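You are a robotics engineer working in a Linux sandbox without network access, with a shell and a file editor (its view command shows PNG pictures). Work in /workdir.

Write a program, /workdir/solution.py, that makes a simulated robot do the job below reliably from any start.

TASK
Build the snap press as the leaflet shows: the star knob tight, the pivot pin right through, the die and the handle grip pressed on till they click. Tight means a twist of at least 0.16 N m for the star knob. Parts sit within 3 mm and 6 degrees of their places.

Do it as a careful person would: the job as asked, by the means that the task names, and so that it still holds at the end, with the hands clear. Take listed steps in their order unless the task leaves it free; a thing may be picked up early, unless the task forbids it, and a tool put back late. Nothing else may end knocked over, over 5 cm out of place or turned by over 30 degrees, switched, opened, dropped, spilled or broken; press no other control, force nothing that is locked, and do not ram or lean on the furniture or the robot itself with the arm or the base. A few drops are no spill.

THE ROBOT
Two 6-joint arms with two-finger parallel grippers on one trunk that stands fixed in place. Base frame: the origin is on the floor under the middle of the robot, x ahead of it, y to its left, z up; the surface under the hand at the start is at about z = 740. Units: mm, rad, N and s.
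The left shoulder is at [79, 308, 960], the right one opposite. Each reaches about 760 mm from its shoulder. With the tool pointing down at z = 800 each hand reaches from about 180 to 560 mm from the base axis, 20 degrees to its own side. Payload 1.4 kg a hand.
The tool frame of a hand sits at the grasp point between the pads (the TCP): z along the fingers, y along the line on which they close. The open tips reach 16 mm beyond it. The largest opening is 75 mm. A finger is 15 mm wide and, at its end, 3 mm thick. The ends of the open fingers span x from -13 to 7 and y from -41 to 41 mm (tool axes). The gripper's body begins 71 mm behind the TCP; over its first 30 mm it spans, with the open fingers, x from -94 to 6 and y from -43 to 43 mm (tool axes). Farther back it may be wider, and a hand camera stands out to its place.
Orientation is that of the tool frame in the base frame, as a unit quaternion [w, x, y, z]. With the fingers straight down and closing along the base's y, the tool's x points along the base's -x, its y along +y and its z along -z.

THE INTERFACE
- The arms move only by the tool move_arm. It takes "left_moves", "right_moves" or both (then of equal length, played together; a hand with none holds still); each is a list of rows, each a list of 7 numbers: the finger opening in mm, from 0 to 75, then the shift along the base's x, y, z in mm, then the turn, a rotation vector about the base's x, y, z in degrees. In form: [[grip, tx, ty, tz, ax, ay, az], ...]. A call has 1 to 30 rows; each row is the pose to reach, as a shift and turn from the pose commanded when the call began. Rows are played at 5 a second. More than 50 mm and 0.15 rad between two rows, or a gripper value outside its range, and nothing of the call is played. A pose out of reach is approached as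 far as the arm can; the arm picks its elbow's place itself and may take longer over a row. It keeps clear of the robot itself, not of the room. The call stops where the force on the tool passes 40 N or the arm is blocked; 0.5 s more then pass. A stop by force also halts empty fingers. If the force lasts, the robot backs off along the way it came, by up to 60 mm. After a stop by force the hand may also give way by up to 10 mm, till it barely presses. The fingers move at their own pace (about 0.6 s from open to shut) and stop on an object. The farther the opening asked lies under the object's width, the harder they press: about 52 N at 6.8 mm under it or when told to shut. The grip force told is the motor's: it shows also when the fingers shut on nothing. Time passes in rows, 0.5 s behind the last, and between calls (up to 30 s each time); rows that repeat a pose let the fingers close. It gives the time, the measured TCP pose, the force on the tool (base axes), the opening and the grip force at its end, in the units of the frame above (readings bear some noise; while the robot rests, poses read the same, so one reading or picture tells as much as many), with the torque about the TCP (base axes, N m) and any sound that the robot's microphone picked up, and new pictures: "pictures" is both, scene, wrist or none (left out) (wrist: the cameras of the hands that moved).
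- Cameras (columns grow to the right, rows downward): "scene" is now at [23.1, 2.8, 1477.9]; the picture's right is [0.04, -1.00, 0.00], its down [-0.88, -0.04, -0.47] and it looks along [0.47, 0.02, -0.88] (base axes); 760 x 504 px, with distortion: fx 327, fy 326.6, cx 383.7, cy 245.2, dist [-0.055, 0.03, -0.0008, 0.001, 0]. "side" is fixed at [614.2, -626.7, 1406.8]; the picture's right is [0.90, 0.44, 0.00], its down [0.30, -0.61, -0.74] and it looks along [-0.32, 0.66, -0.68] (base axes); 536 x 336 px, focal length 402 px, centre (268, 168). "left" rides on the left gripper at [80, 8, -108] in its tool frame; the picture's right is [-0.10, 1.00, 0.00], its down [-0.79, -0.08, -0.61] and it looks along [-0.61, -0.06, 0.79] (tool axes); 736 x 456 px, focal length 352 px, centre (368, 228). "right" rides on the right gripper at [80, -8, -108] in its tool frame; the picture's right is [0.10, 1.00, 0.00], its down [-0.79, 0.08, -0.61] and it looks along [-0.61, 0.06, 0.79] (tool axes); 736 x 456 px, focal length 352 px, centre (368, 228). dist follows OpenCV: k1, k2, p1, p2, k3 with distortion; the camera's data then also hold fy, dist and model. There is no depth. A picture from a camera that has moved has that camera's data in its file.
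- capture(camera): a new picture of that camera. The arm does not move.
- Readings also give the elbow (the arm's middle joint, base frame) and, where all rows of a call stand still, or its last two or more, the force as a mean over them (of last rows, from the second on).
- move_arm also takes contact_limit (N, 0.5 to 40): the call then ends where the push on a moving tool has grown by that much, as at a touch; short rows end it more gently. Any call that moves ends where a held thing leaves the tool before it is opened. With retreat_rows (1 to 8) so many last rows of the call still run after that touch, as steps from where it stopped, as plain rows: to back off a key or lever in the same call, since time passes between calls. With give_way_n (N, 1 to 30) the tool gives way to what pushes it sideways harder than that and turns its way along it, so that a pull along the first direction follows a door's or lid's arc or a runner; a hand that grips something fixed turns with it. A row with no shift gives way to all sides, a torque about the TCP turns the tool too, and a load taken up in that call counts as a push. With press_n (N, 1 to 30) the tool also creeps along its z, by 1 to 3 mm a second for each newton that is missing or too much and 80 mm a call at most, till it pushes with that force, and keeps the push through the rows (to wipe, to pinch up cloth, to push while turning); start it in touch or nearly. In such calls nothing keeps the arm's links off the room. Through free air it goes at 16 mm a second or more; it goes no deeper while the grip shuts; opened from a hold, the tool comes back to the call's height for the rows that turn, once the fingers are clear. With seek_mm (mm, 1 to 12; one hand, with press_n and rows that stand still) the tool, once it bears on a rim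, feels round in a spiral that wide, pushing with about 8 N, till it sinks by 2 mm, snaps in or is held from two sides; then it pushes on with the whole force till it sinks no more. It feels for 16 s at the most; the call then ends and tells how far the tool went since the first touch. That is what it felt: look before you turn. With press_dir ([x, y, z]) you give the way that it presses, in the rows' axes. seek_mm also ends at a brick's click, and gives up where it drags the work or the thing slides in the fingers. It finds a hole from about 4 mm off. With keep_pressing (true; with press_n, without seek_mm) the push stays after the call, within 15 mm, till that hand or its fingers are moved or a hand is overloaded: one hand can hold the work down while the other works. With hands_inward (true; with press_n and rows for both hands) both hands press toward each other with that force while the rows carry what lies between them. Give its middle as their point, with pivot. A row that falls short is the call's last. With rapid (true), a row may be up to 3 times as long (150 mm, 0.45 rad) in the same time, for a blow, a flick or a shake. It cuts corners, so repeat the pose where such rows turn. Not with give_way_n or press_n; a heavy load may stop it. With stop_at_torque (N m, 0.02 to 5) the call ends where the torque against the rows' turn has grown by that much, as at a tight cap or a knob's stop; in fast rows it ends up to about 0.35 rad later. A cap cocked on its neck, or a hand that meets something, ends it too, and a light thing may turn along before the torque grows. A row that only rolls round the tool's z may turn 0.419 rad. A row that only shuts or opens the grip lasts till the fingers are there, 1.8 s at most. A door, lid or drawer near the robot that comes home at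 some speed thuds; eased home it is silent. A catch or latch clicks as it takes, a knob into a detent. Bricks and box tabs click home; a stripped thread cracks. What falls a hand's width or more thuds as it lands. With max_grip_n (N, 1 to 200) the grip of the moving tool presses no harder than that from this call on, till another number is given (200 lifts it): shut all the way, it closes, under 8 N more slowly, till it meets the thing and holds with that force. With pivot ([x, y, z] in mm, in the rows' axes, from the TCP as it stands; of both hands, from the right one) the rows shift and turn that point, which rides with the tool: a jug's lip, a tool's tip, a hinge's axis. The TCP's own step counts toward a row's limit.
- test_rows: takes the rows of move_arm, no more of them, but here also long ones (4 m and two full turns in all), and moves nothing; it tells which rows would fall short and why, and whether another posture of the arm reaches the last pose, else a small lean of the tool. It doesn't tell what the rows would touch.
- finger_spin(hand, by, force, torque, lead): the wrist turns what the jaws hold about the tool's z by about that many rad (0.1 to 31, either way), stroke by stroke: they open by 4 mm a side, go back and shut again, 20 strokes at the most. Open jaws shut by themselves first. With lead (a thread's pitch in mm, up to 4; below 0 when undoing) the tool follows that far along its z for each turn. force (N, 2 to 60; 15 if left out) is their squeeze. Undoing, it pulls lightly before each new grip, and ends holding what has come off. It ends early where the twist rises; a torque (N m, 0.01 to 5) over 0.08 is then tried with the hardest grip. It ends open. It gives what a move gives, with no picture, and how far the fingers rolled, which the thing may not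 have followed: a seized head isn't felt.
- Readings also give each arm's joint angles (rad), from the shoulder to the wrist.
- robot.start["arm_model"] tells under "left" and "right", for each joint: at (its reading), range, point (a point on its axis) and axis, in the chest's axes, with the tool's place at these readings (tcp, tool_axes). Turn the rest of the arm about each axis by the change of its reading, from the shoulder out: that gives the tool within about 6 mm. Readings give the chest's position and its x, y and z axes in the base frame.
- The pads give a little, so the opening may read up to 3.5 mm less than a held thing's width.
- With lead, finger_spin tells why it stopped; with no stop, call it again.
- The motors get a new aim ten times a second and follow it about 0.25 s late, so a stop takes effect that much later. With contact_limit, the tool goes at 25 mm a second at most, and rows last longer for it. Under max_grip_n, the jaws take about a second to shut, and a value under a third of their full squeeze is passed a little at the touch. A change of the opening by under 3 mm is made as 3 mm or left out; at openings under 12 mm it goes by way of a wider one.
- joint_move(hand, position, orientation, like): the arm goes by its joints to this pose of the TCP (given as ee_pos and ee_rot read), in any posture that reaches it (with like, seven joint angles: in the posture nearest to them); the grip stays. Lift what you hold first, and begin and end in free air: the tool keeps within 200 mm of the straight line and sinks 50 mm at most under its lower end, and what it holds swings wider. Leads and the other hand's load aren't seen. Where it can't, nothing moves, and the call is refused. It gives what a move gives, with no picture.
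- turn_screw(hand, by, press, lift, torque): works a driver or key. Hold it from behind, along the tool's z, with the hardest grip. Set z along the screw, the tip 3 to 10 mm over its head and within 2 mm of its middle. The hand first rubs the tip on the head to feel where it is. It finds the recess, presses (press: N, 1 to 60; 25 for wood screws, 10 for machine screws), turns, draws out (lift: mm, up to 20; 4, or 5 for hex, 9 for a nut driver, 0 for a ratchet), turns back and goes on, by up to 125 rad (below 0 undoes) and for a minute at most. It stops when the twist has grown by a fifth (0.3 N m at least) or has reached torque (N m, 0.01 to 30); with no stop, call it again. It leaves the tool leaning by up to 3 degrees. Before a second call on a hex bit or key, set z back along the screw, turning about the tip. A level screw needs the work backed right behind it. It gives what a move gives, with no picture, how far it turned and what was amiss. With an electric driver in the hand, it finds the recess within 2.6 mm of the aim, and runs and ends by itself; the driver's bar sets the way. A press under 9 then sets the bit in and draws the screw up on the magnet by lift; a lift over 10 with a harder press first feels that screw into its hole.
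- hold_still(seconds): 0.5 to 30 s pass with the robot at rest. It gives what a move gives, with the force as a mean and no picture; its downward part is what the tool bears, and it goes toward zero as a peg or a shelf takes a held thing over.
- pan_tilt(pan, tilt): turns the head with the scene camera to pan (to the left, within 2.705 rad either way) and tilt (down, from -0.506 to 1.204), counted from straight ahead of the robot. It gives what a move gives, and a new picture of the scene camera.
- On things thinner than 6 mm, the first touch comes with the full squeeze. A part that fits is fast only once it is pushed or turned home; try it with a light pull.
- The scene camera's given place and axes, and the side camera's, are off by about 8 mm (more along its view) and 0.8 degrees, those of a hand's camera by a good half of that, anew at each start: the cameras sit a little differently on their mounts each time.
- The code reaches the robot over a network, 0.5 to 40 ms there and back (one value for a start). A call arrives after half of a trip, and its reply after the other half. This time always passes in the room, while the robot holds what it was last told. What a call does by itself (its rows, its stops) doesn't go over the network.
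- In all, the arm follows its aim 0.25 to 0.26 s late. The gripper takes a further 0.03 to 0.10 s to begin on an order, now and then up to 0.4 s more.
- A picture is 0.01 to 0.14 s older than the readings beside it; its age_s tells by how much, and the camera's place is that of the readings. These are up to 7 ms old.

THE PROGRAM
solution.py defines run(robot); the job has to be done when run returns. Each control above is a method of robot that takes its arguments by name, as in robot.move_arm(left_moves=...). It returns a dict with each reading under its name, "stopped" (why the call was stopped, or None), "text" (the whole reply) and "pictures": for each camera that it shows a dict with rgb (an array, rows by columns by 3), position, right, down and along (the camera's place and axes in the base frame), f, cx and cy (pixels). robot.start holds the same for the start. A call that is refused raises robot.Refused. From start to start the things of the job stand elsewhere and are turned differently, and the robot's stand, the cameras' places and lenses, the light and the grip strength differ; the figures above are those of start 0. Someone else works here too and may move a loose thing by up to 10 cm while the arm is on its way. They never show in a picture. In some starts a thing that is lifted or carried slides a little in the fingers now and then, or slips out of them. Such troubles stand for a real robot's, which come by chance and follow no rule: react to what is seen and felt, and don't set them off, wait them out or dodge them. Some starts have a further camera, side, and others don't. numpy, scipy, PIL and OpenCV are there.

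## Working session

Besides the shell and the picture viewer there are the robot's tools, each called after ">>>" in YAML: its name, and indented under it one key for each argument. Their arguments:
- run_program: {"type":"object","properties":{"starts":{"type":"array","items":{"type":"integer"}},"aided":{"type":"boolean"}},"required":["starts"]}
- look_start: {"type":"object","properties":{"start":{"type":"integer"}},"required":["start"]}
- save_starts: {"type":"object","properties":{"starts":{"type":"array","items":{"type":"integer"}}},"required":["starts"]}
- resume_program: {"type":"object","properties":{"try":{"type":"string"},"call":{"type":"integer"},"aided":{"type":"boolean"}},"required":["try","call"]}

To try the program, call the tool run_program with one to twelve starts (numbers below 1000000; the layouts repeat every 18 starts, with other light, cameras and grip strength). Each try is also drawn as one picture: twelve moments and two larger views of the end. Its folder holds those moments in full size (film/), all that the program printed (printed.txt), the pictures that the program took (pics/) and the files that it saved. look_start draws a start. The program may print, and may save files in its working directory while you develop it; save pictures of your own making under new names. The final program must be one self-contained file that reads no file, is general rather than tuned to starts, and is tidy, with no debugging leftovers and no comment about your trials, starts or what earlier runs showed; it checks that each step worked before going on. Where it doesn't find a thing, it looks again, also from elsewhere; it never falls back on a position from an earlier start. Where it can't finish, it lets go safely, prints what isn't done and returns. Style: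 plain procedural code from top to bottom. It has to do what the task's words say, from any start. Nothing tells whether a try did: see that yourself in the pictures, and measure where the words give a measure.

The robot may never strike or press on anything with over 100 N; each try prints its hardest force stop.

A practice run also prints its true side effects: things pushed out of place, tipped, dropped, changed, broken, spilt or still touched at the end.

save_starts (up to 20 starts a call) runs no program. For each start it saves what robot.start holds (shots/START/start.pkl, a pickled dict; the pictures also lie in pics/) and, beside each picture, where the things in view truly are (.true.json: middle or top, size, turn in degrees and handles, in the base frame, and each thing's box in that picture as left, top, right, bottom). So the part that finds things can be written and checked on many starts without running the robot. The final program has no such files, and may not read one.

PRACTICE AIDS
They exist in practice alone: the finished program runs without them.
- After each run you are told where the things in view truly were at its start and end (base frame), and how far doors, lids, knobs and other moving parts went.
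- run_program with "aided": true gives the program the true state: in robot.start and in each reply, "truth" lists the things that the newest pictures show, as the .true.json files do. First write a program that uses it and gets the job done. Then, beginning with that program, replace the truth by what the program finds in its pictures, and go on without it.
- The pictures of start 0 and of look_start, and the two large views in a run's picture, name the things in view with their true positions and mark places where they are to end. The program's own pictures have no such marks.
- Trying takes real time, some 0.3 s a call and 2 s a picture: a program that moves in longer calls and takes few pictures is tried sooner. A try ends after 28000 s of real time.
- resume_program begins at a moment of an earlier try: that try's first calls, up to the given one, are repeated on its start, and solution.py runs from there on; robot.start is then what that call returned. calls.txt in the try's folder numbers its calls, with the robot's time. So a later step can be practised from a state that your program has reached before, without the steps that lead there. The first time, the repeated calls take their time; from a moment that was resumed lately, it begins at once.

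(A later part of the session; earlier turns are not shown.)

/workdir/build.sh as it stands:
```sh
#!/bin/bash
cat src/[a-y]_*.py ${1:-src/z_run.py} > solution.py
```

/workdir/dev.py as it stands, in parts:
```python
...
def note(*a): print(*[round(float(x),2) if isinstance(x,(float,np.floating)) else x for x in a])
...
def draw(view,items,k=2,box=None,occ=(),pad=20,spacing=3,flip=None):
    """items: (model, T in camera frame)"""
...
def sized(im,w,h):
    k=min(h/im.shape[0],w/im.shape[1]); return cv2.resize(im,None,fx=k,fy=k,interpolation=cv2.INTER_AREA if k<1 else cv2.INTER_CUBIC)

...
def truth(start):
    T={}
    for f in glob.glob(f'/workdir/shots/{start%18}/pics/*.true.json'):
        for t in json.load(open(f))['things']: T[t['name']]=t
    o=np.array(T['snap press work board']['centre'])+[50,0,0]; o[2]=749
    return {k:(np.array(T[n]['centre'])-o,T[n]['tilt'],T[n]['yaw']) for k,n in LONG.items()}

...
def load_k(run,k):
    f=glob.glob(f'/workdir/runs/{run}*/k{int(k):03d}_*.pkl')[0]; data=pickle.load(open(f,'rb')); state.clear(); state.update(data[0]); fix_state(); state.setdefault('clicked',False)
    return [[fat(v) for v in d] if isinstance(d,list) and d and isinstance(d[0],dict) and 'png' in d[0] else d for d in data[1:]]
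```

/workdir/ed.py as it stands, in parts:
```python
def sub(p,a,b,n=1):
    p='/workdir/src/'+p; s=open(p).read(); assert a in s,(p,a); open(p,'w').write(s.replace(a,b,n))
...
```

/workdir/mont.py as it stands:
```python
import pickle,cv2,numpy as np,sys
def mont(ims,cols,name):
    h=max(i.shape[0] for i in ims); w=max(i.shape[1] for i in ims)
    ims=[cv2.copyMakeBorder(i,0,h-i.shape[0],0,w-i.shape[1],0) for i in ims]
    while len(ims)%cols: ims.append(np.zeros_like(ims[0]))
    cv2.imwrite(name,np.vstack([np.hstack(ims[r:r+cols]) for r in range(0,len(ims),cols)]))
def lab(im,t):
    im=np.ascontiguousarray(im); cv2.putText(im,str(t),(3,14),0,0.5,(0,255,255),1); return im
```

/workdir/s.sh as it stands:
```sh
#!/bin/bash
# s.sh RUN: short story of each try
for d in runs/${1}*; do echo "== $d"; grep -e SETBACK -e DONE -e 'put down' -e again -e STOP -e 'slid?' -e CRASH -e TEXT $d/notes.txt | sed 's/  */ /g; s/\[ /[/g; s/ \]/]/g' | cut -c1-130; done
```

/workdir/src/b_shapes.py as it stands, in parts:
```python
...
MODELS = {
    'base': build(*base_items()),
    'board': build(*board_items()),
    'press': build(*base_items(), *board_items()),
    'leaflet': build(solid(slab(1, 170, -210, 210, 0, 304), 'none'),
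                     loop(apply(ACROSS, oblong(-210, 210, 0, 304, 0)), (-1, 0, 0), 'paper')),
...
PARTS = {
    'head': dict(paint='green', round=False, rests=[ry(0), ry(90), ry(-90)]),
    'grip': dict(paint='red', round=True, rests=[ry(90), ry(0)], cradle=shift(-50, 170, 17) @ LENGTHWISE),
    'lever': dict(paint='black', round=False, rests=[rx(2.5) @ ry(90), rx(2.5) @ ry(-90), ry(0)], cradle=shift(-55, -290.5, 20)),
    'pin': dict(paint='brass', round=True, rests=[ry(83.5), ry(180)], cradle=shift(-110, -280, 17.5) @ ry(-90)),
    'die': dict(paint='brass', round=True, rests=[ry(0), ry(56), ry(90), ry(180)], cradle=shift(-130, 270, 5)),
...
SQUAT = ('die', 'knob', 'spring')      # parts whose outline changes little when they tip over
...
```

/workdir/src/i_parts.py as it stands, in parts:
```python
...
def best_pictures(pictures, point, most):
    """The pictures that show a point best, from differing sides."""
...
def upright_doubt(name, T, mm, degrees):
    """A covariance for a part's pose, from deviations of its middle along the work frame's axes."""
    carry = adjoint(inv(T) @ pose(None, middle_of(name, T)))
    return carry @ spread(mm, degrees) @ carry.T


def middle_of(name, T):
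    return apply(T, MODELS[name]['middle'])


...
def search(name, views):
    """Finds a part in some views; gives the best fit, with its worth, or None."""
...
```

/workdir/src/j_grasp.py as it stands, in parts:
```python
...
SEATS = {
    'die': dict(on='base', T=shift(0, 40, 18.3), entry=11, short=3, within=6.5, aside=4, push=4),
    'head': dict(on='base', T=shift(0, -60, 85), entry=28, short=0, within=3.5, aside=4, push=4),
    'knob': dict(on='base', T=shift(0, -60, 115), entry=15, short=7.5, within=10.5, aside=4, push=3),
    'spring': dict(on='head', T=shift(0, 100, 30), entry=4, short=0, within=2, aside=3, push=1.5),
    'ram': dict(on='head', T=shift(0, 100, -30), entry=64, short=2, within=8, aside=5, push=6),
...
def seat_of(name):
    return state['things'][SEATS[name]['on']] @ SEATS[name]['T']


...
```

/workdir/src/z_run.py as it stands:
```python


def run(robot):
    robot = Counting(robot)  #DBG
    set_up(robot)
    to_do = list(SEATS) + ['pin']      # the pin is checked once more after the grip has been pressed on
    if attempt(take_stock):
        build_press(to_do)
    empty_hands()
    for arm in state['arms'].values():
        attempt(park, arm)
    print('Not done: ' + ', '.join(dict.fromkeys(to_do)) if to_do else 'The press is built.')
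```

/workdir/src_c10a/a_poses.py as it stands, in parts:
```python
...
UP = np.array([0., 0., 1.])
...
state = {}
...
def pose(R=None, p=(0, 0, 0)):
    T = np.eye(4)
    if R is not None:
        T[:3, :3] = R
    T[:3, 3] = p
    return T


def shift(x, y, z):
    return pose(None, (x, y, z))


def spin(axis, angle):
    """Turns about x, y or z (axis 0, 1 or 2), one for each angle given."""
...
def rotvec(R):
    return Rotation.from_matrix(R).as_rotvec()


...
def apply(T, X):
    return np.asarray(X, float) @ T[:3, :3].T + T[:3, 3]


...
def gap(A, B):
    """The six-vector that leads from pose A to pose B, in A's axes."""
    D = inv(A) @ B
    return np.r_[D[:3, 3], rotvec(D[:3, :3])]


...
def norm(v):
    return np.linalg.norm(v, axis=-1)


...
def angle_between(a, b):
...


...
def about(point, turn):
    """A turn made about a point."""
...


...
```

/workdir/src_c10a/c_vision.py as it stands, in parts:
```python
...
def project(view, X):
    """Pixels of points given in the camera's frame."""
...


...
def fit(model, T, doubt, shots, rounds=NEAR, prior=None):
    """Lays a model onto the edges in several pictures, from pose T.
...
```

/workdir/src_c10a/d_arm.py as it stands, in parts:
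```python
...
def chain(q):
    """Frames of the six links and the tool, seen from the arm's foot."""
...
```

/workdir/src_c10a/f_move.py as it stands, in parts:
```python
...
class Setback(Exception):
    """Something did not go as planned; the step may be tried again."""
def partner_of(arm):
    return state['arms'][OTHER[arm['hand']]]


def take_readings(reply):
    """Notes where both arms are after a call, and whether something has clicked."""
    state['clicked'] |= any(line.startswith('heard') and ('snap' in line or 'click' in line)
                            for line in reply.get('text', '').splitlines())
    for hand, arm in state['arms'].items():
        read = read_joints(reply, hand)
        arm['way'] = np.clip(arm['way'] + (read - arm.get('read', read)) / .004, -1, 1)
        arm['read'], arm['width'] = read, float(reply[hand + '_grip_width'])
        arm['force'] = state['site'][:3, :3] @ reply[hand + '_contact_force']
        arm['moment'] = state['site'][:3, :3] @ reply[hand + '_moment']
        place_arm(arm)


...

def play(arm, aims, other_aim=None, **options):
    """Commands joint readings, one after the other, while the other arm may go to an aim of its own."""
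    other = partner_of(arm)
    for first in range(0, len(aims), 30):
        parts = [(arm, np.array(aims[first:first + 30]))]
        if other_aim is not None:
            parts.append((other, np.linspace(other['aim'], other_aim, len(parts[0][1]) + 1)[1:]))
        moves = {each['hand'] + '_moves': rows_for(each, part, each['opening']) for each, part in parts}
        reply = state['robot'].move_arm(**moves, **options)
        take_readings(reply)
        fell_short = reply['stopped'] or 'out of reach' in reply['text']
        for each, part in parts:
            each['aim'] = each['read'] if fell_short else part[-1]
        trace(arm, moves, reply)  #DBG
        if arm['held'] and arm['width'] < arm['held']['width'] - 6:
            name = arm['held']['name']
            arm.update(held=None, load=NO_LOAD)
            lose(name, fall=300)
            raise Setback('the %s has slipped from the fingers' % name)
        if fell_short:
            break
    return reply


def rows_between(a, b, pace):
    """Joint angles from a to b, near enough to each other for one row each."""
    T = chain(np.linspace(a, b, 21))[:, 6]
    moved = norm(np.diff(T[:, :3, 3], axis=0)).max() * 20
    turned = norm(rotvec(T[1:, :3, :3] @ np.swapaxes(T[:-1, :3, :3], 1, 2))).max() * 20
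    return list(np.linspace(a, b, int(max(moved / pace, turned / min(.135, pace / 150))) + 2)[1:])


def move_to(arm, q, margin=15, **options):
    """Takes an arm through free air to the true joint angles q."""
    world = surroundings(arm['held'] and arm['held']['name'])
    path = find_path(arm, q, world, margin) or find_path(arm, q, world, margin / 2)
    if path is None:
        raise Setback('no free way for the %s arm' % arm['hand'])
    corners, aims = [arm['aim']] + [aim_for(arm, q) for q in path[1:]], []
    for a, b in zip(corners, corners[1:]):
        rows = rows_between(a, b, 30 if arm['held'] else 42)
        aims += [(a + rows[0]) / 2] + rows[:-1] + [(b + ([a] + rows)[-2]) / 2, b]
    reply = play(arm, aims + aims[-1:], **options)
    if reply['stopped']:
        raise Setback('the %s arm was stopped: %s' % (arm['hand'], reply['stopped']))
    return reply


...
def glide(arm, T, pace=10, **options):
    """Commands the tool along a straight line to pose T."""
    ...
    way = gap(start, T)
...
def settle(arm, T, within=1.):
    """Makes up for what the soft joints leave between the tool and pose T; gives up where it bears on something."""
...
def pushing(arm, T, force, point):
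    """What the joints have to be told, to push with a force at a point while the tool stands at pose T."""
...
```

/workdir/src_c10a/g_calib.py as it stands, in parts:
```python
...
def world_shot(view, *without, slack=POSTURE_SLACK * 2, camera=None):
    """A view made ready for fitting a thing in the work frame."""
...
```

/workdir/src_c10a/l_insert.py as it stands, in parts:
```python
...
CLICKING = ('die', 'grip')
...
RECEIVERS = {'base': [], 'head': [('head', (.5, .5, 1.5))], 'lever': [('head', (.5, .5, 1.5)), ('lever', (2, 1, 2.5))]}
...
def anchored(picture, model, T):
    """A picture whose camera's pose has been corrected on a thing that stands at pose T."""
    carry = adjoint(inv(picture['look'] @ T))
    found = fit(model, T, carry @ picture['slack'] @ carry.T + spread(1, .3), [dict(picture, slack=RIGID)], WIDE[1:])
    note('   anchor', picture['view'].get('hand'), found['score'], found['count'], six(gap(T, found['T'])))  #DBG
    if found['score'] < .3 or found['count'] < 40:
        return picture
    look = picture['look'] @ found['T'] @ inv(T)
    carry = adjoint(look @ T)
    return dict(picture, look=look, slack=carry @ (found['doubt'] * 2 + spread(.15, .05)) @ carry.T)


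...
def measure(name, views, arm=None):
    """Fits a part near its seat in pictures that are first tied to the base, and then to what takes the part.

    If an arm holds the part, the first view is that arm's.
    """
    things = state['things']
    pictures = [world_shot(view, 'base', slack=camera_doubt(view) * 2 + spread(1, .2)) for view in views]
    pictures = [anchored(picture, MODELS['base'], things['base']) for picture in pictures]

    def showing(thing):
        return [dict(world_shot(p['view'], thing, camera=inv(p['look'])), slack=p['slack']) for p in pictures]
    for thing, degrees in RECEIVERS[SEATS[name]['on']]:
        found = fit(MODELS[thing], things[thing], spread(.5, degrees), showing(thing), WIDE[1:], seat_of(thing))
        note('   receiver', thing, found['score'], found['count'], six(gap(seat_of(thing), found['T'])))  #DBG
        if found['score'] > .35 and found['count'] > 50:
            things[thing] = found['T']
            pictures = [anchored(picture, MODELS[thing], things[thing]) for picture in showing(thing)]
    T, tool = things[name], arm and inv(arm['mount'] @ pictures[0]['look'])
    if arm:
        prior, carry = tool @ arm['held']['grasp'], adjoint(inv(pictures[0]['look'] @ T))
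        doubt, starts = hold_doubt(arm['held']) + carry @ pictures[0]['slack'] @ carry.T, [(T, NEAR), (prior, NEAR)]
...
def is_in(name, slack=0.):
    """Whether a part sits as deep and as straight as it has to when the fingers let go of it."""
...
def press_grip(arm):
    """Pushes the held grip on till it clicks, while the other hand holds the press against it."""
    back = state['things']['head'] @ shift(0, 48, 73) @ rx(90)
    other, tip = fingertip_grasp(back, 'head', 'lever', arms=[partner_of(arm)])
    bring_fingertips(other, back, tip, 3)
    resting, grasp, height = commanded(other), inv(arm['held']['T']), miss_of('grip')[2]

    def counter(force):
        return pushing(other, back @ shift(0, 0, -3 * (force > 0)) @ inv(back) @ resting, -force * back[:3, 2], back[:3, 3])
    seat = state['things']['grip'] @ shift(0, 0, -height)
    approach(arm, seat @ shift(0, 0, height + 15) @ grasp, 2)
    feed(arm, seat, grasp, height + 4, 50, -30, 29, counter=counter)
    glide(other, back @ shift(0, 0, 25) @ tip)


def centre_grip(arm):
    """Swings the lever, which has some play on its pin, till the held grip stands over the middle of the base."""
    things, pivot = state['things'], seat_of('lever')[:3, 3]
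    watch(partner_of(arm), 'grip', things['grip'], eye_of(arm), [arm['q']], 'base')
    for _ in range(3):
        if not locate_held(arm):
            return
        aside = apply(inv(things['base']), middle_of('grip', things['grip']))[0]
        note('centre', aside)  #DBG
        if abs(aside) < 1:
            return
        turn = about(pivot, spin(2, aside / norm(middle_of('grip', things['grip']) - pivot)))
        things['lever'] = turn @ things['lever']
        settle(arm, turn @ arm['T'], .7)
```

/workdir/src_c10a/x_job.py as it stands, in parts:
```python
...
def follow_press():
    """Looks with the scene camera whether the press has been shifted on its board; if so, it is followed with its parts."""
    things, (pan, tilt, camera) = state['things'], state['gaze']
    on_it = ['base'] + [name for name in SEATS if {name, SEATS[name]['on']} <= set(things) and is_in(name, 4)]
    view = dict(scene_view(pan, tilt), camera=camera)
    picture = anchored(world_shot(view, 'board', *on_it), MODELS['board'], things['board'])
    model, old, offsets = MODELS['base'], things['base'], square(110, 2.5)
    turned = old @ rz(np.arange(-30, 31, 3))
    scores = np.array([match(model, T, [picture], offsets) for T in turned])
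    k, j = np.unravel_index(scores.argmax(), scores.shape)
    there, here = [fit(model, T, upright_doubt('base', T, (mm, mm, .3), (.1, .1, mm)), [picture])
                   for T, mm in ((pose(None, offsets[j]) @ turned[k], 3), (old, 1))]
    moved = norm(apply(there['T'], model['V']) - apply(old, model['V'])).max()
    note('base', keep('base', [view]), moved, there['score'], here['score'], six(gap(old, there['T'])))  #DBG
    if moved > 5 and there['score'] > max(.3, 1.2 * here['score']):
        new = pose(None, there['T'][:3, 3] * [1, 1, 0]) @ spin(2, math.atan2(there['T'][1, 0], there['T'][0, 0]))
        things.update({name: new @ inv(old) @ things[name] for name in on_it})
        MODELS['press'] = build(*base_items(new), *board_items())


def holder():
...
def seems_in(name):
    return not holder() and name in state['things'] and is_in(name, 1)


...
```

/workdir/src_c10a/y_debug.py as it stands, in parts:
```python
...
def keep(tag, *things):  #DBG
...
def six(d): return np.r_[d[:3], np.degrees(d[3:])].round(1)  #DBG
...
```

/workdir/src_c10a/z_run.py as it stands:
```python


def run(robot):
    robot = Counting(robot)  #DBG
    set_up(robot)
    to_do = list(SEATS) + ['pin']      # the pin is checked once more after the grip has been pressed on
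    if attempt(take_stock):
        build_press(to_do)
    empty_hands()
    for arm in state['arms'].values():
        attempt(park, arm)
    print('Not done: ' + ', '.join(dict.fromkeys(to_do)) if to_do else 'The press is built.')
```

```bash
cd /workdir && python3 - <<'E'
from ed import sub
sub('f_move.py','''    state['clicked'] |= any(line.startswith('heard') and ('snap' in line or 'click' in line)
                            for line in reply.get('text', '').splitlines())
''','''    heard = ' '.join(line for line in reply.get('text', '').splitlines() if line.startswith('heard'))
    state['clicked'] = (state['clicked'] or 'snap' in heard or 'click' in heard) and 'pop' not in heard
''')
sub('f_move.py','''def play(arm, aims, other_aim=None, **options):
    """Commands joint readings, one after the other, while the other arm may go to an aim of its own."""
    other = partner_of(arm)
''','''def rows_between(a, b, pace):
    """Joint angles from a to b, near enough to each other for one row each."""
    T = chain(np.linspace(a, b, 21))[:, 6]
    moved = norm(np.diff(T[:, :3, 3], axis=0)).max() * 20
    turned = norm(rotvec(T[1:, :3, :3] @ np.swapaxes(T[:-1, :3, :3], 1, 2))).max() * 20
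    return list(np.linspace(a, b, int(max(moved / pace, turned / min(.14, pace / 150))) + 2)[1:])


def play(arm, aims, other_aim=None, pace=46, **options):
    """Commands joint readings, one after the other, while the other arm may go to an aim of its own."""
    other = partner_of(arm)
    aims = [row for a, b in zip([arm['aim']] + aims, aims) for row in rows_between(a, b, pace)]
''')
sub('f_move.py','''def rows_between(a, b, pace):
    """Joint angles from a to b, near enough to each other for one row each."""
    T = chain(np.linspace(a, b, 21))[:, 6]
    moved = norm(np.diff(T[:, :3, 3], axis=0)).max() * 20
    turned = norm(rotvec(T[1:, :3, :3] @ np.swapaxes(T[:-1, :3, :3], 1, 2))).max() * 20
    return list(np.linspace(a, b, int(max(moved / pace, turned / min(.135, pace / 150))) + 2)[1:])


''','')
sub('f_move.py','''    aims = [arm['aim']]
    for T in poses:
        aims += rows_between(aims[-1], pushing(arm, T, force, point), 20)
    return play(arm, aims[1:], **options)
''','''    return play(arm, [pushing(arm, T, force, point) for T in poses], pace=20, **options)
''')
sub('l_insert.py','''    """A picture whose camera's pose has been corrected on a thing that stands at pose T."""
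''','''    """A picture whose camera's pose has been corrected on a thing that stands at pose T, and how well that thing shows in it."""
''')
sub('l_insert.py','''    if found['score'] < .3 or found['count'] < 40:
        return picture
''','''    picture = dict(picture, support=found['each'][0]['support'])
    if found['score'] < .3 or found['count'] < 40:
        return picture
''')
sub('l_insert.py','''    pictures = [anchored(picture, MODELS['base'], things['base']) for picture in pictures]
''','''    pictures = [anchored(picture, MODELS['base'], things['base']) for picture in pictures]
    support = np.concatenate([picture['support'] for picture in pictures])
    if len(support) > 90 and support.mean() < .12:
        raise Setback('the press is not where it was')
''')
sub('l_insert.py','''    for thing, degrees in RECEIVERS[SEATS[name]['on']]:
''','''    for thing, degrees in RECEIVERS['head' if name == 'grip' and state['clicked'] else SEATS[name]['on']]:
''')
sub('l_insert.py','''    glide(other, back @ shift(0, 0, 25) @ tip)
''','''    glide(other, back @ shift(0, 0, 25) @ tip)
    state['things']['lever'] = seat_of('lever')
''')
sub('l_insert.py','''        things['lever'] = turn @ things['lever']
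        settle(arm, turn @ arm['T'], .7)''','''        settle(arm, turn @ arm['T'], .7)''')
sub('l_insert.py','''        turn = about(pivot, spin(2, aside / norm(middle_of('grip', things['grip']) - pivot)))
        settle(arm, turn @ arm['T'], .7)''','''        settle(arm, about(pivot, spin(2, aside / norm(middle_of('grip', things['grip']) - pivot))) @ arm['T'], .7)''')
sub('x_job.py','''    there, here = [fit(model, T, upright_doubt('base', T, (mm, mm, .3), (.1, .1, mm)), [picture])
                   for T, mm in ((pose(None, offsets[j]) @ turned[k], 3), (old, 1))]
    moved = norm(apply(there['T'], model['V']) - apply(old, model['V'])).max()
    note('base', keep('base', [view]), moved, there['score'], here['score'], six(gap(old, there['T'])))  #DBG
    if moved > 5 and there['score'] > max(.3, 1.2 * here['score']):
        new = pose(None, there['T'][:3, 3] * [1, 1, 0]) @ spin(2, math.atan2(there['T'][1, 0], there['T'][0, 0]))
''','''    there, here = [fit(model, T, upright_doubt('base', T, (3, 3, .3), (.1, .1, 3)), [picture])
                   for T in (pose(None, offsets[j]) @ turned[k], old)]
    found = there if there['score'] > 1.2 * here['score'] else here
    moved = norm(apply(found['T'], model['V']) - apply(old, model['V'])).max()
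    note('base', keep('base', [view]), moved, there['score'], here['score'], six(gap(old, found['T'])))  #DBG
    if moved > 4 and found['score'] > .3:
        new = pose(None, found['T'][:3, 3] * [1, 1, 0]) @ spin(2, math.atan2(found['T'][1, 0], found['T'][0, 0]))
''')
sub('x_job.py','''    return not holder() and name in state['things'] and is_in(name, 1)''','''    return not holder() and name in state['things'] and is_in(name, 3 if name in CLICKING and state['clicked'] else 1)''')
E
grep -n "def rows_between" src/*.py; grep -h '\] base' runs/04[25]*/notes.txt runs/039*/notes.txt | awk '{print $5,$6,$7}' | sort -n | tr '\n' ';'
cat > t42.py <<'E'
from dev import *
import dev,sys,time,io,contextlib
np.set_printoptions(precision=2,suppress=True,linewidth=200)
for d in sorted(glob.glob('runs/039*')+glob.glob('runs/042*')+glob.glob('runs/045*')+glob.glob('runs/033*')+glob.glob('runs/032*')):
    run=d[5:]; st=int(run.split('start')[1])
    ks=glob.glob(d+'/k*_survey.pkl')
    if not ks: continue
    views=load_k(run,ks[0].split('/k')[-1][:3])[0]; tr=truth(st); out=[]
    for name in SQUAT:
        old=state['things'].pop(name,None); t=time.time()
        with contextlib.redirect_stdout(io.StringIO()): f=search(name,views)
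        if old is not None: state['things'][name]=old
        out.append('%s %.2f d%.1f tilt %.0f/%.0f chg %s'%(name,f['worth'],norm((middle_of(name,f['T'])-tr[name][0])[:2]),angle_between(UP,f['T'][:3,2]),tr[name][1], '-' if old is None else '%.1f %.0f'%(norm(middle_of(name,old)-middle_of(name,f['T'])),angle_between(old[:3,2],f['T'][:3,2]))))
    print(run,st%18,' | '.join(out),flush=True)
E
timeout 550 python3 t42.py
```

```text
src/f_move.py:52:def rows_between(a, b, pace):
0.24 0.49 0.5;0.26 0.49 0.5;0.28 0.49 0.5;0.29 0.49 0.5;0.3 0.49 0.5;0.84 0.49 0.49;0.88 0.49 0.49;1.08 0.73 0.72;1.18 0.64 0.64;1.26 0.73 0.71;1.26 0.74 0.72;1.27 0.73 0.7;1.27 0.73 0.7;1.32 0.73 0.7;1.34 0.73 0.7;1.34 0.73 0.71;1.37 0.49 0.49;1.4 0.73 0.71;1.53 0.48 0.49;1.54 0.49 0.5;1.55 0.51 0.53;1.56 0.48 0.5;1.56 0.48 0.5;1.62 0.48 0.5;1.63 0.48 0.49;1.63 0.74 0.74;1.66 0.49 0.5;1.66 0.49 0.5;1.66 0.69 0.69;1.69 0.49 0.5;1.71 0.45 0.46;1.87 0.44 0.46;1.89 0.43 0.46;1.96 0.44 0.46;1.99 0.44 0.46;2.01 0.45 0.47;2.04 0.44 0.46;2.11 0.43 0.46;2.12 0.44 0.47;3.32 0.51 0.52;3.67 0.51 0.53;19.14 0.47 0.15;27.63 0.46 0.27;166.98 0.17 0.01;032_start40 4 die 0.72 d0.5 tilt 0/0 chg 0.0 0 | knob 0.70 d0.1 tilt 0/0 chg 0.0 0 | spring 0.67 d0.8 tilt 0/0 chg 0.3 0
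032_start41 5 die 0.64 d0.5 tilt 0/0 chg 0.1 0 | knob 0.70 d0.1 tilt 0/0 chg 0.0 0 | spring 0.64 d0.8 tilt 0/0 chg 0.0 0
032_start43 7 die 0.71 d0.5 tilt 0/0 chg 0.1 0 | knob 0.57 d0.5 tilt 0/0 chg 0.1 0 | spring 0.64 d0.1 tilt 0/0 chg 0.0 0
033_start43 7 die 0.70 d0.8 tilt 0/0 chg 0.0 0 | knob 0.57 d0.5 tilt 0/0 chg 0.0 0 | spring 0.63 d0.3 tilt 0/0 chg 0.0 0
033_start58 4 die 0.72 d0.8 tilt 0/0 chg 0.0 0 | knob 0.72 d0.2 tilt 0/0 chg 0.0 0 | spring 0.68 d0.6 tilt 0/0 chg 0.0 0
033_start59 5 die 0.61 d1.0 tilt 0/0 chg 0.0 0 | knob 0.67 d0.2 tilt 0/0 chg 0.0 0 | spring 0.60 d0.9 tilt 0/0 chg 0.0 0
033_start64 10 die 0.69 d0.7 tilt 0/0 chg 0.1 0 | knob 0.67 d0.2 tilt 0/0 chg 0.0 0 | spring 0.66 d0.7 tilt 0/0 chg 0.2 0
039_start90 0 die 0.57 d0.4 tilt 0/0 chg 0.0 0 | knob 0.64 d0.2 tilt 23/23 chg 0.1 0 | spring 0.71 d1.1 tilt 0/0 chg 0.1 0
039_start91 1 die 0.70 d0.5 tilt 0/0 chg 0.0 0 | knob 0.52 d0.1 tilt 0/0 chg 0.0 0 | spring 0.65 d0.5 tilt 23/21 chg 0.0 0
039_start92 2 die 0.62 d0.8 tilt 0/0 chg 0.0 0 | knob 0.73 d0.4 tilt 0/0 chg 0.0 0 | spring 0.75 d1.1 tilt 0/0 chg 0.1 0
039_start93 3 die 0.63 d0.8 tilt 0/0 chg 0.0 0 | knob 0.54 d0.3 tilt 90/90 chg 0.0 0 | spring 0.61 d0.9 tilt 0/0 chg 0.2 0
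042_start100 10 die 0.74 d0.5 tilt 0/0 chg 0.1 0 | knob 0.71 d0.3 tilt 0/0 chg 0.0 0 | spring 0.71 d0.6 tilt 0/0 chg 0.0 0
042_start102 12 die 0.69 d0.8 tilt 0/0 chg 0.0 0 | knob 0.65 d0.2 tilt 0/0 chg 0.0 0 | spring 0.65 d1.1 tilt 0/0 chg 0.6 0
042_start96 6 die 0.38 d0.1 tilt 56/57 chg 2.9 39 | knob 0.63 d0.6 tilt 0/0 chg 0.0 0 | spring 0.76 d0.5 tilt 0/0 chg 0.0 0
042_start99 9 die 0.61 d0.9 tilt 0/0 chg 0.0 0 | knob 0.71 d0.1 tilt 0/0 chg 0.0 0 | spring 0.69 d0.4 tilt 0/0 chg 0.1 0
045_start103 13 die 0.78 d0.4 tilt 0/0 chg 0.0 0 | knob 0.74 d0.3 tilt 0/0 chg 0.0 0 | spring 0.68 d0.6 tilt 29/28 chg 0.1 16
045_start105 15 die 0.68 d0.3 tilt 0/0 chg 0.0 0 | knob 0.68 d0.2 tilt 0/0 chg 0.1 0 | spring 0.77 d1.5 tilt 0/0 chg 0.4 0
045_start106 16 die 0.57 d0.3 tilt 90/90 chg 0.2 0 | knob 0.67 d0.2 tilt 0/0 chg 0.0 0 | spring 0.55 d1.2 tilt 0/0 chg 0.0 0
045_start117 9 die 0.70 d0.6 tilt 0/0 chg 0.0 0 | knob 0.70 d0.2 tilt 0/0 chg 0.0 0 | spring 0.73 d0.4 tilt 0/0 chg 0.1 0
045_start118 10 die 0.74 d0.5 tilt 0/0 chg 0.1 0 | knob 0.67 d0.2 tilt 0/0 chg 0.0 0 | spring 0.67 d0.7 tilt 0/0 chg 0.0 0
```

```bash
cd /workdir && ./build.sh && python3 -c "import ast;ast.parse(open('solution.py').read())"
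```

```text
(no output)
```

>>> run_program:
  starts: [120,114,136,124,108]

```text
start 120: the program ran to its end; ended at 1617 s after 1228 calls; force stops 0; side effects: none; picture: runs/046_start120/film.png
truly, at the start (base frame, mm): press head middle [321.0, -6.0, 792.0], turned 24.0 degrees; return spring middle [351.0, 276.0, 759.0], turned -105.0 degrees; press ram middle [586.0, 182.0, 751.0], turned -2.0 degrees; press lever middle [430.0, -187.0, 769.0], turned 83.0 degrees; pivot pin middle [350.0, -230.0, 767.0], turned -90.0 degrees; lower die middle [340.0, 373.0, 761.0], turned -36.0 degrees; star knob middle [299.0, -93.0, 760.0], turned 38.0 degrees; handle grip middle [435.0, 270.0, 766.0], turned 177.0 degrees; snap press work board middle [435.0, 50.0, 759.0], turned -90.0 degrees; snap press base middle [485.0, 53.0, 814.0], turned -90.0 degrees
truly, at the end (base frame, mm): press head middle [487.0, 38.0, 877.0], turned -91.0 degrees; return spring middle [488.0, 90.0, 873.0], turned -113.0 degrees; press ram middle [488.0, 89.0, 849.0], turned -14.0 degrees; press lever middle [487.0, 105.0, 906.0], turned 93.0 degrees; pivot pin middle [483.0, 52.0, 906.0], turned -89.0 degrees; lower die middle [486.0, 89.0, 779.0], turned 9.0 degrees; star knob middle [486.0, -11.0, 876.0], turned 98.0 degrees; handle grip middle [486.0, 177.0, 904.0], turned 180.0 degrees; coiled strap middle [360.0, 631.0, 749.0], turned 90.0 degrees; folded orange pouch middle [460.0, 615.0, 749.0], turned -96.0 degrees
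truly, parts that move: pink mailer right inner wall turns from 90 (shut) to 0 (open) degrees: 0 at the start, 0 to 0 on the way, 0 at the end; pink mailer right wall top turns from 90 (shut) to 0 (open) degrees: 0 at the start, 0 to 0 on the way, 0 at the end; pink mailer right front ear turns from 90 (shut) to 0 (open) degrees: -0 at the start, -0 to -0 on the way, -0 at the end; pink mailer right outer wall turns from 90 (shut) to 0 (open) degrees: -0 at the start, -0 to -0 on the way, -0 at the end
Setback: the spring is not where it was
Setback: no hand gets at the ram
Setback: no free way for the right arm
Setback: the grip does not go in
The press is built.

start 114: the program ran to its end; ended at 1274 s after 863 calls; force stops 0; side effects: none; picture: runs/046_start114/film.png
truly, at the start (base frame, mm): press head middle [610.0, -93.0, 790.0], turned 179.0 degrees; return spring middle [355.0, 546.0, 750.0], turned 23.0 degrees; press ram middle [563.0, 208.0, 794.0], turned 50.0 degrees; press lever middle [430.0, -87.0, 769.0], turned 71.0 degrees; pivot pin middle [350.0, -130.0, 767.0], turned -90.0 degrees; lower die middle [392.0, 492.0, 749.0], turned 117.0 degrees; star knob middle [340.0, -75.0, 760.0], turned -135.0 degrees; handle grip middle [435.0, 370.0, 766.0], turned 177.0 degrees; coiled strap middle [360.0, 731.0, 749.0], turned 90.0 degrees; snap press base middle [485.0, 153.0, 814.0], turned -90.0 degrees; folded orange pouch middle [460.0, 715.0, 749.0], turned -96.0 degrees; snap press work board middle [435.0, 150.0, 759.0], turned -90.0 degrees
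truly, at the end (base frame, mm): press head middle [486.0, 140.0, 877.0], turned -91.0 degrees; return spring middle [487.0, 191.0, 873.0], turned -39.0 degrees; press ram middle [487.0, 190.0, 849.0], turned 45.0 degrees; press lever middle [486.0, 205.0, 906.0], turned 93.0 degrees; pivot pin middle [482.0, 153.0, 906.0], turned -87.0 degrees; lower die middle [485.0, 190.0, 779.0], turned -68.0 degrees; star knob middle [485.0, 90.0, 876.0], turned -79.0 degrees; handle grip middle [486.0, 277.0, 904.0], turned 179.0 degrees; coiled strap middle [360.0, 731.0, 749.0], turned 90.0 degrees
truly, parts that move: pink mailer right inner wall turns from 90 (shut) to 0 (open) degrees: 0 at the start, 0 to 0 on the way, 0 at the end; pink mailer right wall top turns from 90 (shut) to 0 (open) degrees: 0 at the start, 0 to 0 on the way, 0 at the end; pink mailer right outer wall turns from 90 (shut) to 0 (open) degrees: -0 at the start, -0 to -0 on the way, -0 at the end; pink mailer right front ear turns from 90 (shut) to 0 (open) degrees: -0 at the start, -0 to -0 on the way, -0 at the end; pink mailer right back ear turns from 90 (shut) to 0 (open) degrees: 0 at the start, 0 to 0 on the way, 0 at the end
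Setback: the fingers missed the lever
Setback: no free way for the right arm
Setback: the grip has slipped from the fingers
The press is built.

start 136: the program ran to its end; ended at 1517 s after 1099 calls; force stops 0; side effects: none; picture: runs/046_start136/film.png
truly, at the start (base frame, mm): press head middle [554.0, -107.0, 792.0], turned -108.0 degrees; return spring middle [280.0, 238.0, 750.0], turned -90.0 degrees; press ram middle [332.0, 213.0, 794.0], turned 153.0 degrees; press lever middle [430.0, -87.0, 769.0], turned 74.0 degrees; pivot pin middle [350.0, -130.0, 767.0], turned -90.0 degrees; lower die middle [361.0, 457.0, 761.0], turned 100.0 degrees; star knob middle [324.0, -78.0, 760.0], turned -86.0 degrees; handle grip middle [435.0, 370.0, 766.0], turned 177.0 degrees; snap press work board middle [435.0, 150.0, 759.0], turned -90.0 degrees; snap press base middle [485.0, 153.0, 814.0], turned -90.0 degrees
truly, at the end (base frame, mm): press head middle [486.0, 140.0, 877.0], turned -91.0 degrees; return spring middle [486.0, 191.0, 874.0], turned -6.0 degrees; press ram middle [487.0, 191.0, 850.0], turned -14.0 degrees; press lever middle [486.0, 205.0, 906.0], turned 97.0 degrees; pivot pin middle [482.0, 152.0, 907.0], turned -91.0 degrees; lower die middle [486.0, 191.0, 779.0], turned 121.0 degrees; star knob middle [485.0, 91.0, 875.0], turned -94.0 degrees; handle grip middle [485.0, 277.0, 905.0], turned 180.0 degrees; coiled strap middle [360.0, 731.0, 749.0], turned 90.0 degrees; folded orange pouch middle [460.0, 715.0, 749.0], turned -96.0 degrees
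truly, parts that move: pink mailer right inner wall turns from 90 (shut) to 0 (open) degrees: 0 at the start, 0 to 0 on the way, 0 at the end; pink mailer right wall top turns from 90 (shut) to 0 (open) degrees: 0 at the start, 0 to 0 on the way, 0 at the end; pink mailer right outer wall turns from 90 (shut) to 0 (open) degrees: -0 at the start, -0 to -0 on the way, -0 at the end
Setback: the die has slipped from the fingers
Setback: the fingers missed the lever
Setback: no free way for the right arm
The press is built.

start 124: the program ran to its end; ended at 1327 s after 889 calls; force stops 0; side effects: none; picture: runs/046_start124/film.png
truly, at the start (base frame, mm): press head middle [549.0, -161.0, 792.0], turned -56.0 degrees; return spring middle [361.0, -27.0, 759.0], turned -147.0 degrees; press ram middle [325.0, 419.0, 751.0], turned 45.0 degrees; press lever middle [430.0, -187.0, 769.0], turned 73.0 degrees; pivot pin middle [350.0, -230.0, 767.0], turned -90.0 degrees; lower die middle [380.0, 285.0, 760.0], turned -155.0 degrees; star knob middle [363.0, -178.0, 760.0], turned 97.0 degrees; handle grip middle [435.0, 270.0, 766.0], turned 177.0 degrees; snap press work board middle [435.0, 50.0, 759.0], turned -90.0 degrees; snap press base middle [485.0, 52.0, 814.0], turned -90.0 degrees
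truly, at the end (base frame, mm): press head middle [486.0, 39.0, 877.0], turned -91.0 degrees; return spring middle [488.0, 90.0, 873.0], turned -103.0 degrees; press ram middle [487.0, 90.0, 849.0], turned -139.0 degrees; press lever middle [486.0, 105.0, 906.0], turned 93.0 degrees; pivot pin middle [482.0, 52.0, 906.0], turned -86.0 degrees; lower die middle [485.0, 89.0, 779.0], turned -163.0 degrees; star knob middle [485.0, -11.0, 876.0], turned -171.0 degrees; handle grip middle [486.0, 177.0, 904.0], turned 180.0 degrees; coiled strap middle [361.0, 631.0, 749.0], turned 90.0 degrees; folded orange pouch middle [460.0, 615.0, 749.0], turned -96.0 degrees
truly, parts that move: pink mailer right inner wall turns from 90 (shut) to 0 (open) degrees: 0 at the start, 0 to 0 on the way, 0 at the end; pink mailer right wall top turns from 90 (shut) to 0 (open) degrees: 0 at the start, 0 to 0 on the way, 0 at the end; pink mailer right front ear turns from 90 (shut) to 0 (open) degrees: -0 at the start, -0 to -0 on the way, -0 at the end; pink mailer right outer wall turns from 90 (shut) to 0 (open) degrees: -0 at the start, -0 to -0 on the way, -0 at the end; pink mailer right back ear turns from 90 (shut) to 0 (open) degrees: 0 at the start, 0 to 0 on the way, 0 at the end
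Setback: the spring is not where it was
Setback: the ram has slipped from the fingers
Setback: no free way for the left arm
The press is built.

start 108: the program ran to its end; ended at 279 s after 131 calls; force stops 0; side effects: none; picture: runs/046_start108/film.png
truly, at the start (base frame, mm): press head middle [593.0, 30.0, 759.0], turned -91.0 degrees; return spring middle [246.0, 8.0, 759.0], turned 43.0 degrees; press ram middle [453.0, 107.0, 794.0], turned 150.0 degrees; press lever middle [380.0, -287.0, 769.0], turned 76.0 degrees; pivot pin middle [300.0, -330.0, 767.0], turned -90.0 degrees; lower die middle [318.0, 301.0, 752.0], turned -86.0 degrees; star knob middle [232.0, -187.0, 756.0], turned -174.0 degrees; handle grip middle [385.0, 170.0, 766.0], turned 177.0 degrees; snap press base middle [435.0, -48.0, 814.0], turned -90.0 degrees; snap press work board middle [385.0, -50.0, 759.0], turned -90.0 degrees
truly, at the end (base frame, mm): press head middle [593.0, 30.0, 759.0], turned -91.0 degrees; return spring middle [246.0, 8.0, 759.0], turned 43.0 degrees; press ram middle [453.0, 107.0, 794.0], turned 150.0 degrees; press lever middle [380.0, -287.0, 769.0], turned 76.0 degrees; pivot pin middle [300.0, -330.0, 767.0], turned -90.0 degrees; lower die middle [318.0, 301.0, 752.0], turned -86.0 degrees; star knob middle [232.0, -187.0, 756.0], turned -174.0 degrees; handle grip middle [385.0, 170.0, 766.0], turned 177.0 degrees; coiled strap middle [311.0, 531.0, 749.0], turned 90.0 degrees; folded orange pouch middle [410.0, 515.0, 749.0], turned -96.0 degrees; pink mailer right inner wall middle [360.0, 656.0, 741.0], turned to 0.0 degrees (shut 90.0, open 0.0); pink mailer right wall top middle [360.0, 690.0, 741.0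], turned to 0.0 degrees (shut 90.0, open 0.0); pink mailer right front ear middle [274.0, 733.0, 741.0], turned to -0.0 degrees (shut 90.0, open 0.0); folded green pouch middle [510.0, 550.0, 749.0], turned -86.0 degrees; pink mailer right outer wall middle [360.0, 723.0, 741.0], turned to -0.0 degrees (shut 90.0, open 0.0)
truly, parts that move: pink mailer right front ear turns from 90 (shut) to 0 (open) degrees: -0 at the start, -0 to -0 on the way, -0 at the end; pink mailer right inner wall turns from 90 (shut) to 0 (open) degrees: 0 at the start, 0 to 0 on the way, 0 at the end; pink mailer right wall top turns from 90 (shut) to 0 (open) degrees: 0 at the start, 0 to 0 on the way, 0 at the end; pink mailer right outer wall turns from 90 (shut) to 0 (open) degrees: -0 at the start, -0 to -0 on the way, -0 at the end; pink mailer right back ear turns from 90 (shut) to 0 (open) degrees: 0 at the start, 0 to 0 on the way, 0 at the end; pink mailer right lid wing turns from 90 (shut) to 0 (open) degrees: 0 at the start, 0 to 0 on the way, 0 at the end
Setback: the pin was not found
Not done: die, head, knob, spring, ram, lever, pin, grip
```

```bash
cd /workdir; grep -v '\] sight' runs/046_start108/notes.txt | cut -c1-170 | grep -v 'try [^p]' | head -90; ./s.sh 046
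```

```text
[2 3] press [0.7  0.68 0.29 0.27 0.26] [0.75 0.75 0.75 0.75 0.75 0.75 0.45 0.16 0.23 0.75 0.17 0.14] 418
[2 3] leaflet [0.27 0.24 0.22 0.22 0.21] [0.25 0.24 0.13 0.25 0.18] [176.07 -41.64  -9.06] -10.65
[17 8] mount left 0.71 [-3.17  3.2  -6.39 -0.01  0.   -0.  ]
[17 9] misfit [1.84 0.56 2.58 1.82 0.66 2.16 1.75 1.47 0.92 0.42 2.54 3.07]
[32 13] mount right 0.61 [ 4.76 -4.61 -6.11 -0.01  0.   -0.  ]
[32 14] misfit [2.04 2.35 3.02 5.48 1.96 1.86 2.95 2.23 0.63 0.47 7.97 2.77 3.01]
[32 17] found head 0.73 [159.    79.69  10.07]
[32 17]   cradle grip 0.85
[32 17] found grip 1.0 [-50.11 220.08  17.28]
[32 17]   cradle lever 0.81
[32 17] found lever 0.96 [ -54.77 -237.09   19.71]
[32 17]   cradle pin 0.45
[32 20]   try pin [-114.57  367.38    1.7 ] 0.18 0.15 139 77.32
[32 20]   try pin [-118.43  353.99   25.62] 0.18 0.15 146 177.97
[32 20]   try pin [-124.99  353.91   20.25] 0.2 0.17 135 158.08
[32 20]   try pin [-115.92  344.56   21.65] 0.17 0.15 150 153.46
[32 20]   try pin [-122.28  336.46   13.17] 0.16 0.12 156 99.25
[32 20]   try pin [-101.65  348.53    7.56] 0.14 0.12 171 80.12
[32 20] found pin 0.17 [-125.15  354.59   21.23]
[32 20]   cradle die 0.02
[32 23] found die 0.24 [-116.6   349.63   11.48]
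[32 23]   cradle ram 0.13
[32 31] found ram 0.76 [ 17.98 157.3   44.86]
[32 37] found spring 0.71 [-189.04   58.6     9.8 ]
[32 45] found knob 0.63 [-203.08 -136.89    6.88]
[32 46] k001@59
[39 46]   cradle pin 0.02
[39 47] again pin k002@71 None None
[48 48]   cradle pin 0.12
[48 49]   try pin [-148.   -302.      9.09] 0.24 0.02 6 74.84
[48 49]   try pin [-144.7  -312.74    5.47] 0.25 0.01 5 101.81
[48 49]   try pin [-145.83 -292.74    6.13] 0.07 0.02 19 83.52
[48 49] again pin k003@87 0.02 [-148.01 -292.24    5.29]
[72 52]   cradle pin 0.39
[72 54]   try pin [-147.48 -295.67    8.47] 0.17 0.13 105 58.84
[72 54]   try pin [-144.2  -261.85    6.26] 0.06 0.06 123 83.49
[72 54]   try pin [-148.3  -282.39   13.07] 0.1 0.09 100 118.21
[72 55] again pin k004@131 0.12 [-146.64 -294.96    8.24]
[72 55] SETBACK the pin was not found k005@131
== runs/046_start108
[39 47] again pin k002@71 None None
[48 49] again pin k003@87 0.02 [-148.01 -292.24 5.29]
[72 55] again pin k004@131 0.12 [-146.64 -294.96 8.24]
[72 55] SETBACK the pin was not found k005@131
== runs/046_start114
[81 53] TEXT ['heard: snap'] {}
[88 54] DONE die k017@138 [0. 0.4 0.1 2.3 -0.7 -0.] True
[98 57] slid? 0.34 0.34 [-1.2 0.1 0. -0.2 -0.4 0.1]
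[132 62] slid? 0.3 0.34 [1.8 0.2 2.2 -0.4 0.6 -0.1]
[135 65] DONE head k032@203 [0.3 -0.4 1. -1.1 -0.2 0.] False
[337 77] DONE knob k050@430 [0.2 -0.3 0.6 -0.1 -0. 0.] False
[383 84] DONE spring k063@492 [-0.4 -1. -3.9 -1.3 -0.5 0.] False
[435 91] DONE ram k078@562 [-0.4 0.5 0.4 0.5 0.3 0.] False
[445 92] SETBACK the fingers missed the lever k080@573
[453 94] again lever k082@587 0.92 [-54.93 -237.31 19.91]
[486 99] DONE lever k095@636 [0.2 1.3 -0.8 -0.6 -0.1 0.] False
[556 109] DONE pin k111@729 [-0.3 0.4 0.5 0.4 0.8 0.] False
[556 116] SETBACK no free way for the right arm k112@729
[568 117] slid? 0.01 0.86 [6.7 -0.9 38. 0.1 -7.4 -0.2]
[569 117] TEXT ['stopped in row 1 (left hand): the held thing left the tool; the commanded pose is now the measured one'] {}
[569 117] STOP left stopped in row 1 (left hand): the held thing left the tool; the commanded pose is now the measured one [] [0.7
[569 117] SETBACK the grip has slipped from the fingers k115@744
[577 118] again grip k117@758 1.02 [-50.66 225.02 17.27]
[637 126] TEXT ['heard: snap'] {}
[649 128] DONE grip k134@852 [-2.7 1.9 -2.5 -1.2 -1.6 0.] True
[653 130] DONE pin k136@860 [-0.6 0.9 0.9 0.5 1.4 0.] True
== runs/046_start120
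[91 55] TEXT ['heard: snap'] {}
[98 57] DONE die k015@146 [-0.1 -0.2 -0.4 0.6 0.7 -0.] True
[147 63] DONE head k030@213 [-0.4 -0.4 0.6 -1.3 0.1 -0.2] False
[486 80] DONE knob k046@575 [-2.5 -0.6 2.5 -0.2 1. 0.] False
[491 83] SETBACK the spring is not where it was k048@581
[499 86] again spring k050@595 0.68 [-110.92 155.42 9.96]
[540 96] DONE spring k065@654 [-0.6 0.1 -0.6 -0.5 -0.2 0.] False
[540 103] SETBACK no hand gets at the ram k066@654
[562 107] put down ram [-128.45 66.94 7.84] 1.0 0
[648 114] DONE ram k084@784 [-1. -0.5 0.1 -0.7 1.6 0.] False
[687 123] DONE lever k097@839 [1.6 0.6 -0. -0.5 -1. 0.6] False
[748 133] DONE pin k113@923 [0.1 0. 0.4 -0.5 0.7 -0.] False
[748 140] SETBACK no free way for the right arm k114@923
[908 151] SETBACK the grip does not go in k146@1123
[968 156] TEXT ['heard: snap'] {}
[980 158] DONE grip k164@1218 [1.7 -2.9 0.9 1.8 1. -0.] True
[984 163] DONE pin k166@1226 [0.3 -0.4 1.1 -1. 0.7 0.] True
== runs/046_start124
[41 53] put down die [-108.64 156.65 3.02] 0.87 0
[124 61] TEXT ['heard: snap'] {}
[131 63] DONE die k020@185 [-0.1 -0.1 -0.2 -0.9 0.6 -0.] True
[176 80] DONE head k035@248 [0.6 -0.2 0.2 -1.3 0. -0.2] False
[186 84] slid? 0.34 0.36 [-1. 0.2 -0.4 -0.1 6. 0.2]
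[332 106] DONE knob k049@425 [-0.1 -0.5 0.5 -0.6 0. 0.] False
[337 111] SETBACK the spring is not where it was k051@431
[352 118] again spring k053@457 0.71 [-122.26 -143.78 9.78]
[397 128] DONE spring k068@520 [-1.4 -0.7 -1.7 -0.3 0.6 0.] False
[407 130] TEXT ['stopped in row 6 (left hand): the held thing left the tool; the commanded pose is now the measured one'] {}
[407 130] STOP left stopped in row 6 (left hand): the held thing left the tool; the commanded pose is now the measured one [] [0.4
[407 130] SETBACK the ram has slipped from the fingers k070@531
[415 134] again ram k072@545 0.61 [-162.57 367.14 2.27]
[459 141] DONE ram k087@607 [-0.7 0.6 0.1 0.2 0.4 0.] False
[516 151] DONE lever k110@692 [-0.5 -1.2 0.4 -0. 1.1 -0.5] False
[573 164] DONE pin k126@772 [1.1 -0.5 0.4 -0.8 -1.1 -0.] False
[637 174] TEXT ['heard: snap'] {}
[647 176] DONE grip k145@870 [-3. 1. -1.6 -1. -1.5 0.] True
[656 185] DONE pin k148@887 [-0.1 0.6 1.2 -0.8 0.5 -0.] True
[656 187] SETBACK no free way for the left arm k149@887
== runs/046_start136
[44 47] TEXT ['stopped in row 5 (left hand): the held thing left the tool; the commanded pose is now the measured one'] {}
[44 47] STOP left stopped in row 5 (left hand): the held thing left the tool; the commanded pose is now the measured one [] [-0.5 
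[44 47] SETBACK the die has slipped from the fingers k003@72
[52 51] again die k005@86 0.76 [-126.4 307.7 12.25]
[99 57] TEXT ['heard: snap'] {}
[106 58] DONE die k019@161 [-0.1 0.5 0.2 2.1 0.5 -0.] True
[159 66] DONE head k034@232 [0.3 -0.7 1.4 -1.8 -0.1 0.] False
[555 89] DONE knob k054@657 [-0.7 -0. 0.2 -0.1 0.9 -0.] False
[566 96] put down ram [30. 200. 0.] 1.0 0
[638 108] DONE spring k072@762 [0.2 -1.2 -2.8 -0.6 0.9 -0.] False
[689 115] DONE ram k085@829 [0.4 -2.5 0.4 -1.5 -0.3 0.] False
[704 116] SETBACK the fingers missed the lever k087@845
[712 117] again lever k089@859 0.98 [-54.52 -237.19 20.17]
[747 123] DONE lever k102@910 [-0.6 0.1 1.7 -1.4 0.4 -0.6] False
[805 133] DONE pin k116@989 [0.4 -0.6 0.6 0.3 0. -0.] False
[805 139] SETBACK no free way for the right arm k117@989
[869 144] TEXT ['heard: snap'] {}
[882 146] DONE grip k134@1088 [-1. 2.8 -1.4 -1.3 -0.7 0.] True
[886 148] DONE pin k136@1096 [-0.7 1.3 0.9 0.9 1.8 -0.] True
```

```bash
cd /workdir && cat > t43.py <<'E'
from dev import *
import dev,sys,time
np.set_printoptions(precision=2,suppress=True,linewidth=200)
ims=[]
for run,k,name in [('046_start108',1,'pin'),('046_start108',4,'pin')]:
    views=load_k(run,k)[0]; state['things'].pop(name,None); T=PARTS[name]['cradle']
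    pics=best_pictures([world_shot(v,name) for v in views], middle_of(name,T), 8)
    f=fit(MODELS[name], T, upright_doubt(name, T, (2, 2, .7), 1.5), pics)
    print(f['score'],[(len(e['support']),round(float(e['support'].mean()),2)) for e in f['each']],six(gap(T,f['T'])))
    for p in pics+[None]*(8-len(pics)):
        if p is None: ims.append(np.zeros((250,375,3),np.uint8)); continue
        v=p['view']; c=project(v,apply(p['look'],middle_of(name,T))); r=50
        ims.append(lab(sized(draw(v,[(MODELS[name],p['look']@f['T'])],k=4,box=(max(c[0]-r*1.5,0),max(c[1]-r,0),c[0]+r*1.5,c[1]+r),occ=p['others'],spacing=3),375,250),v.get('hand','scene')+' %d'%k))
mont(ims,4,'v/a.png')
E
python3 t43.py
```

```text
0.4479120394137741 [(30, 0.68), (28, 0.53), (26, 0.66), (18, 0.47), (20, 0.3), (10, 0.02), (13, 0.29), (11, 0.06)] [ 0.1  0.7 -0.   0.  -0.3  0. ]
0.38680876913667844 [(29, 0.76), (31, 0.69), (19, 0.46), (16, 0.03), (7, 0.01), (14, 0.21), (14, 0.02), (12, 0.02)] [-0.  -0.1 -0.4  0.  -0.1 -0. ]
```

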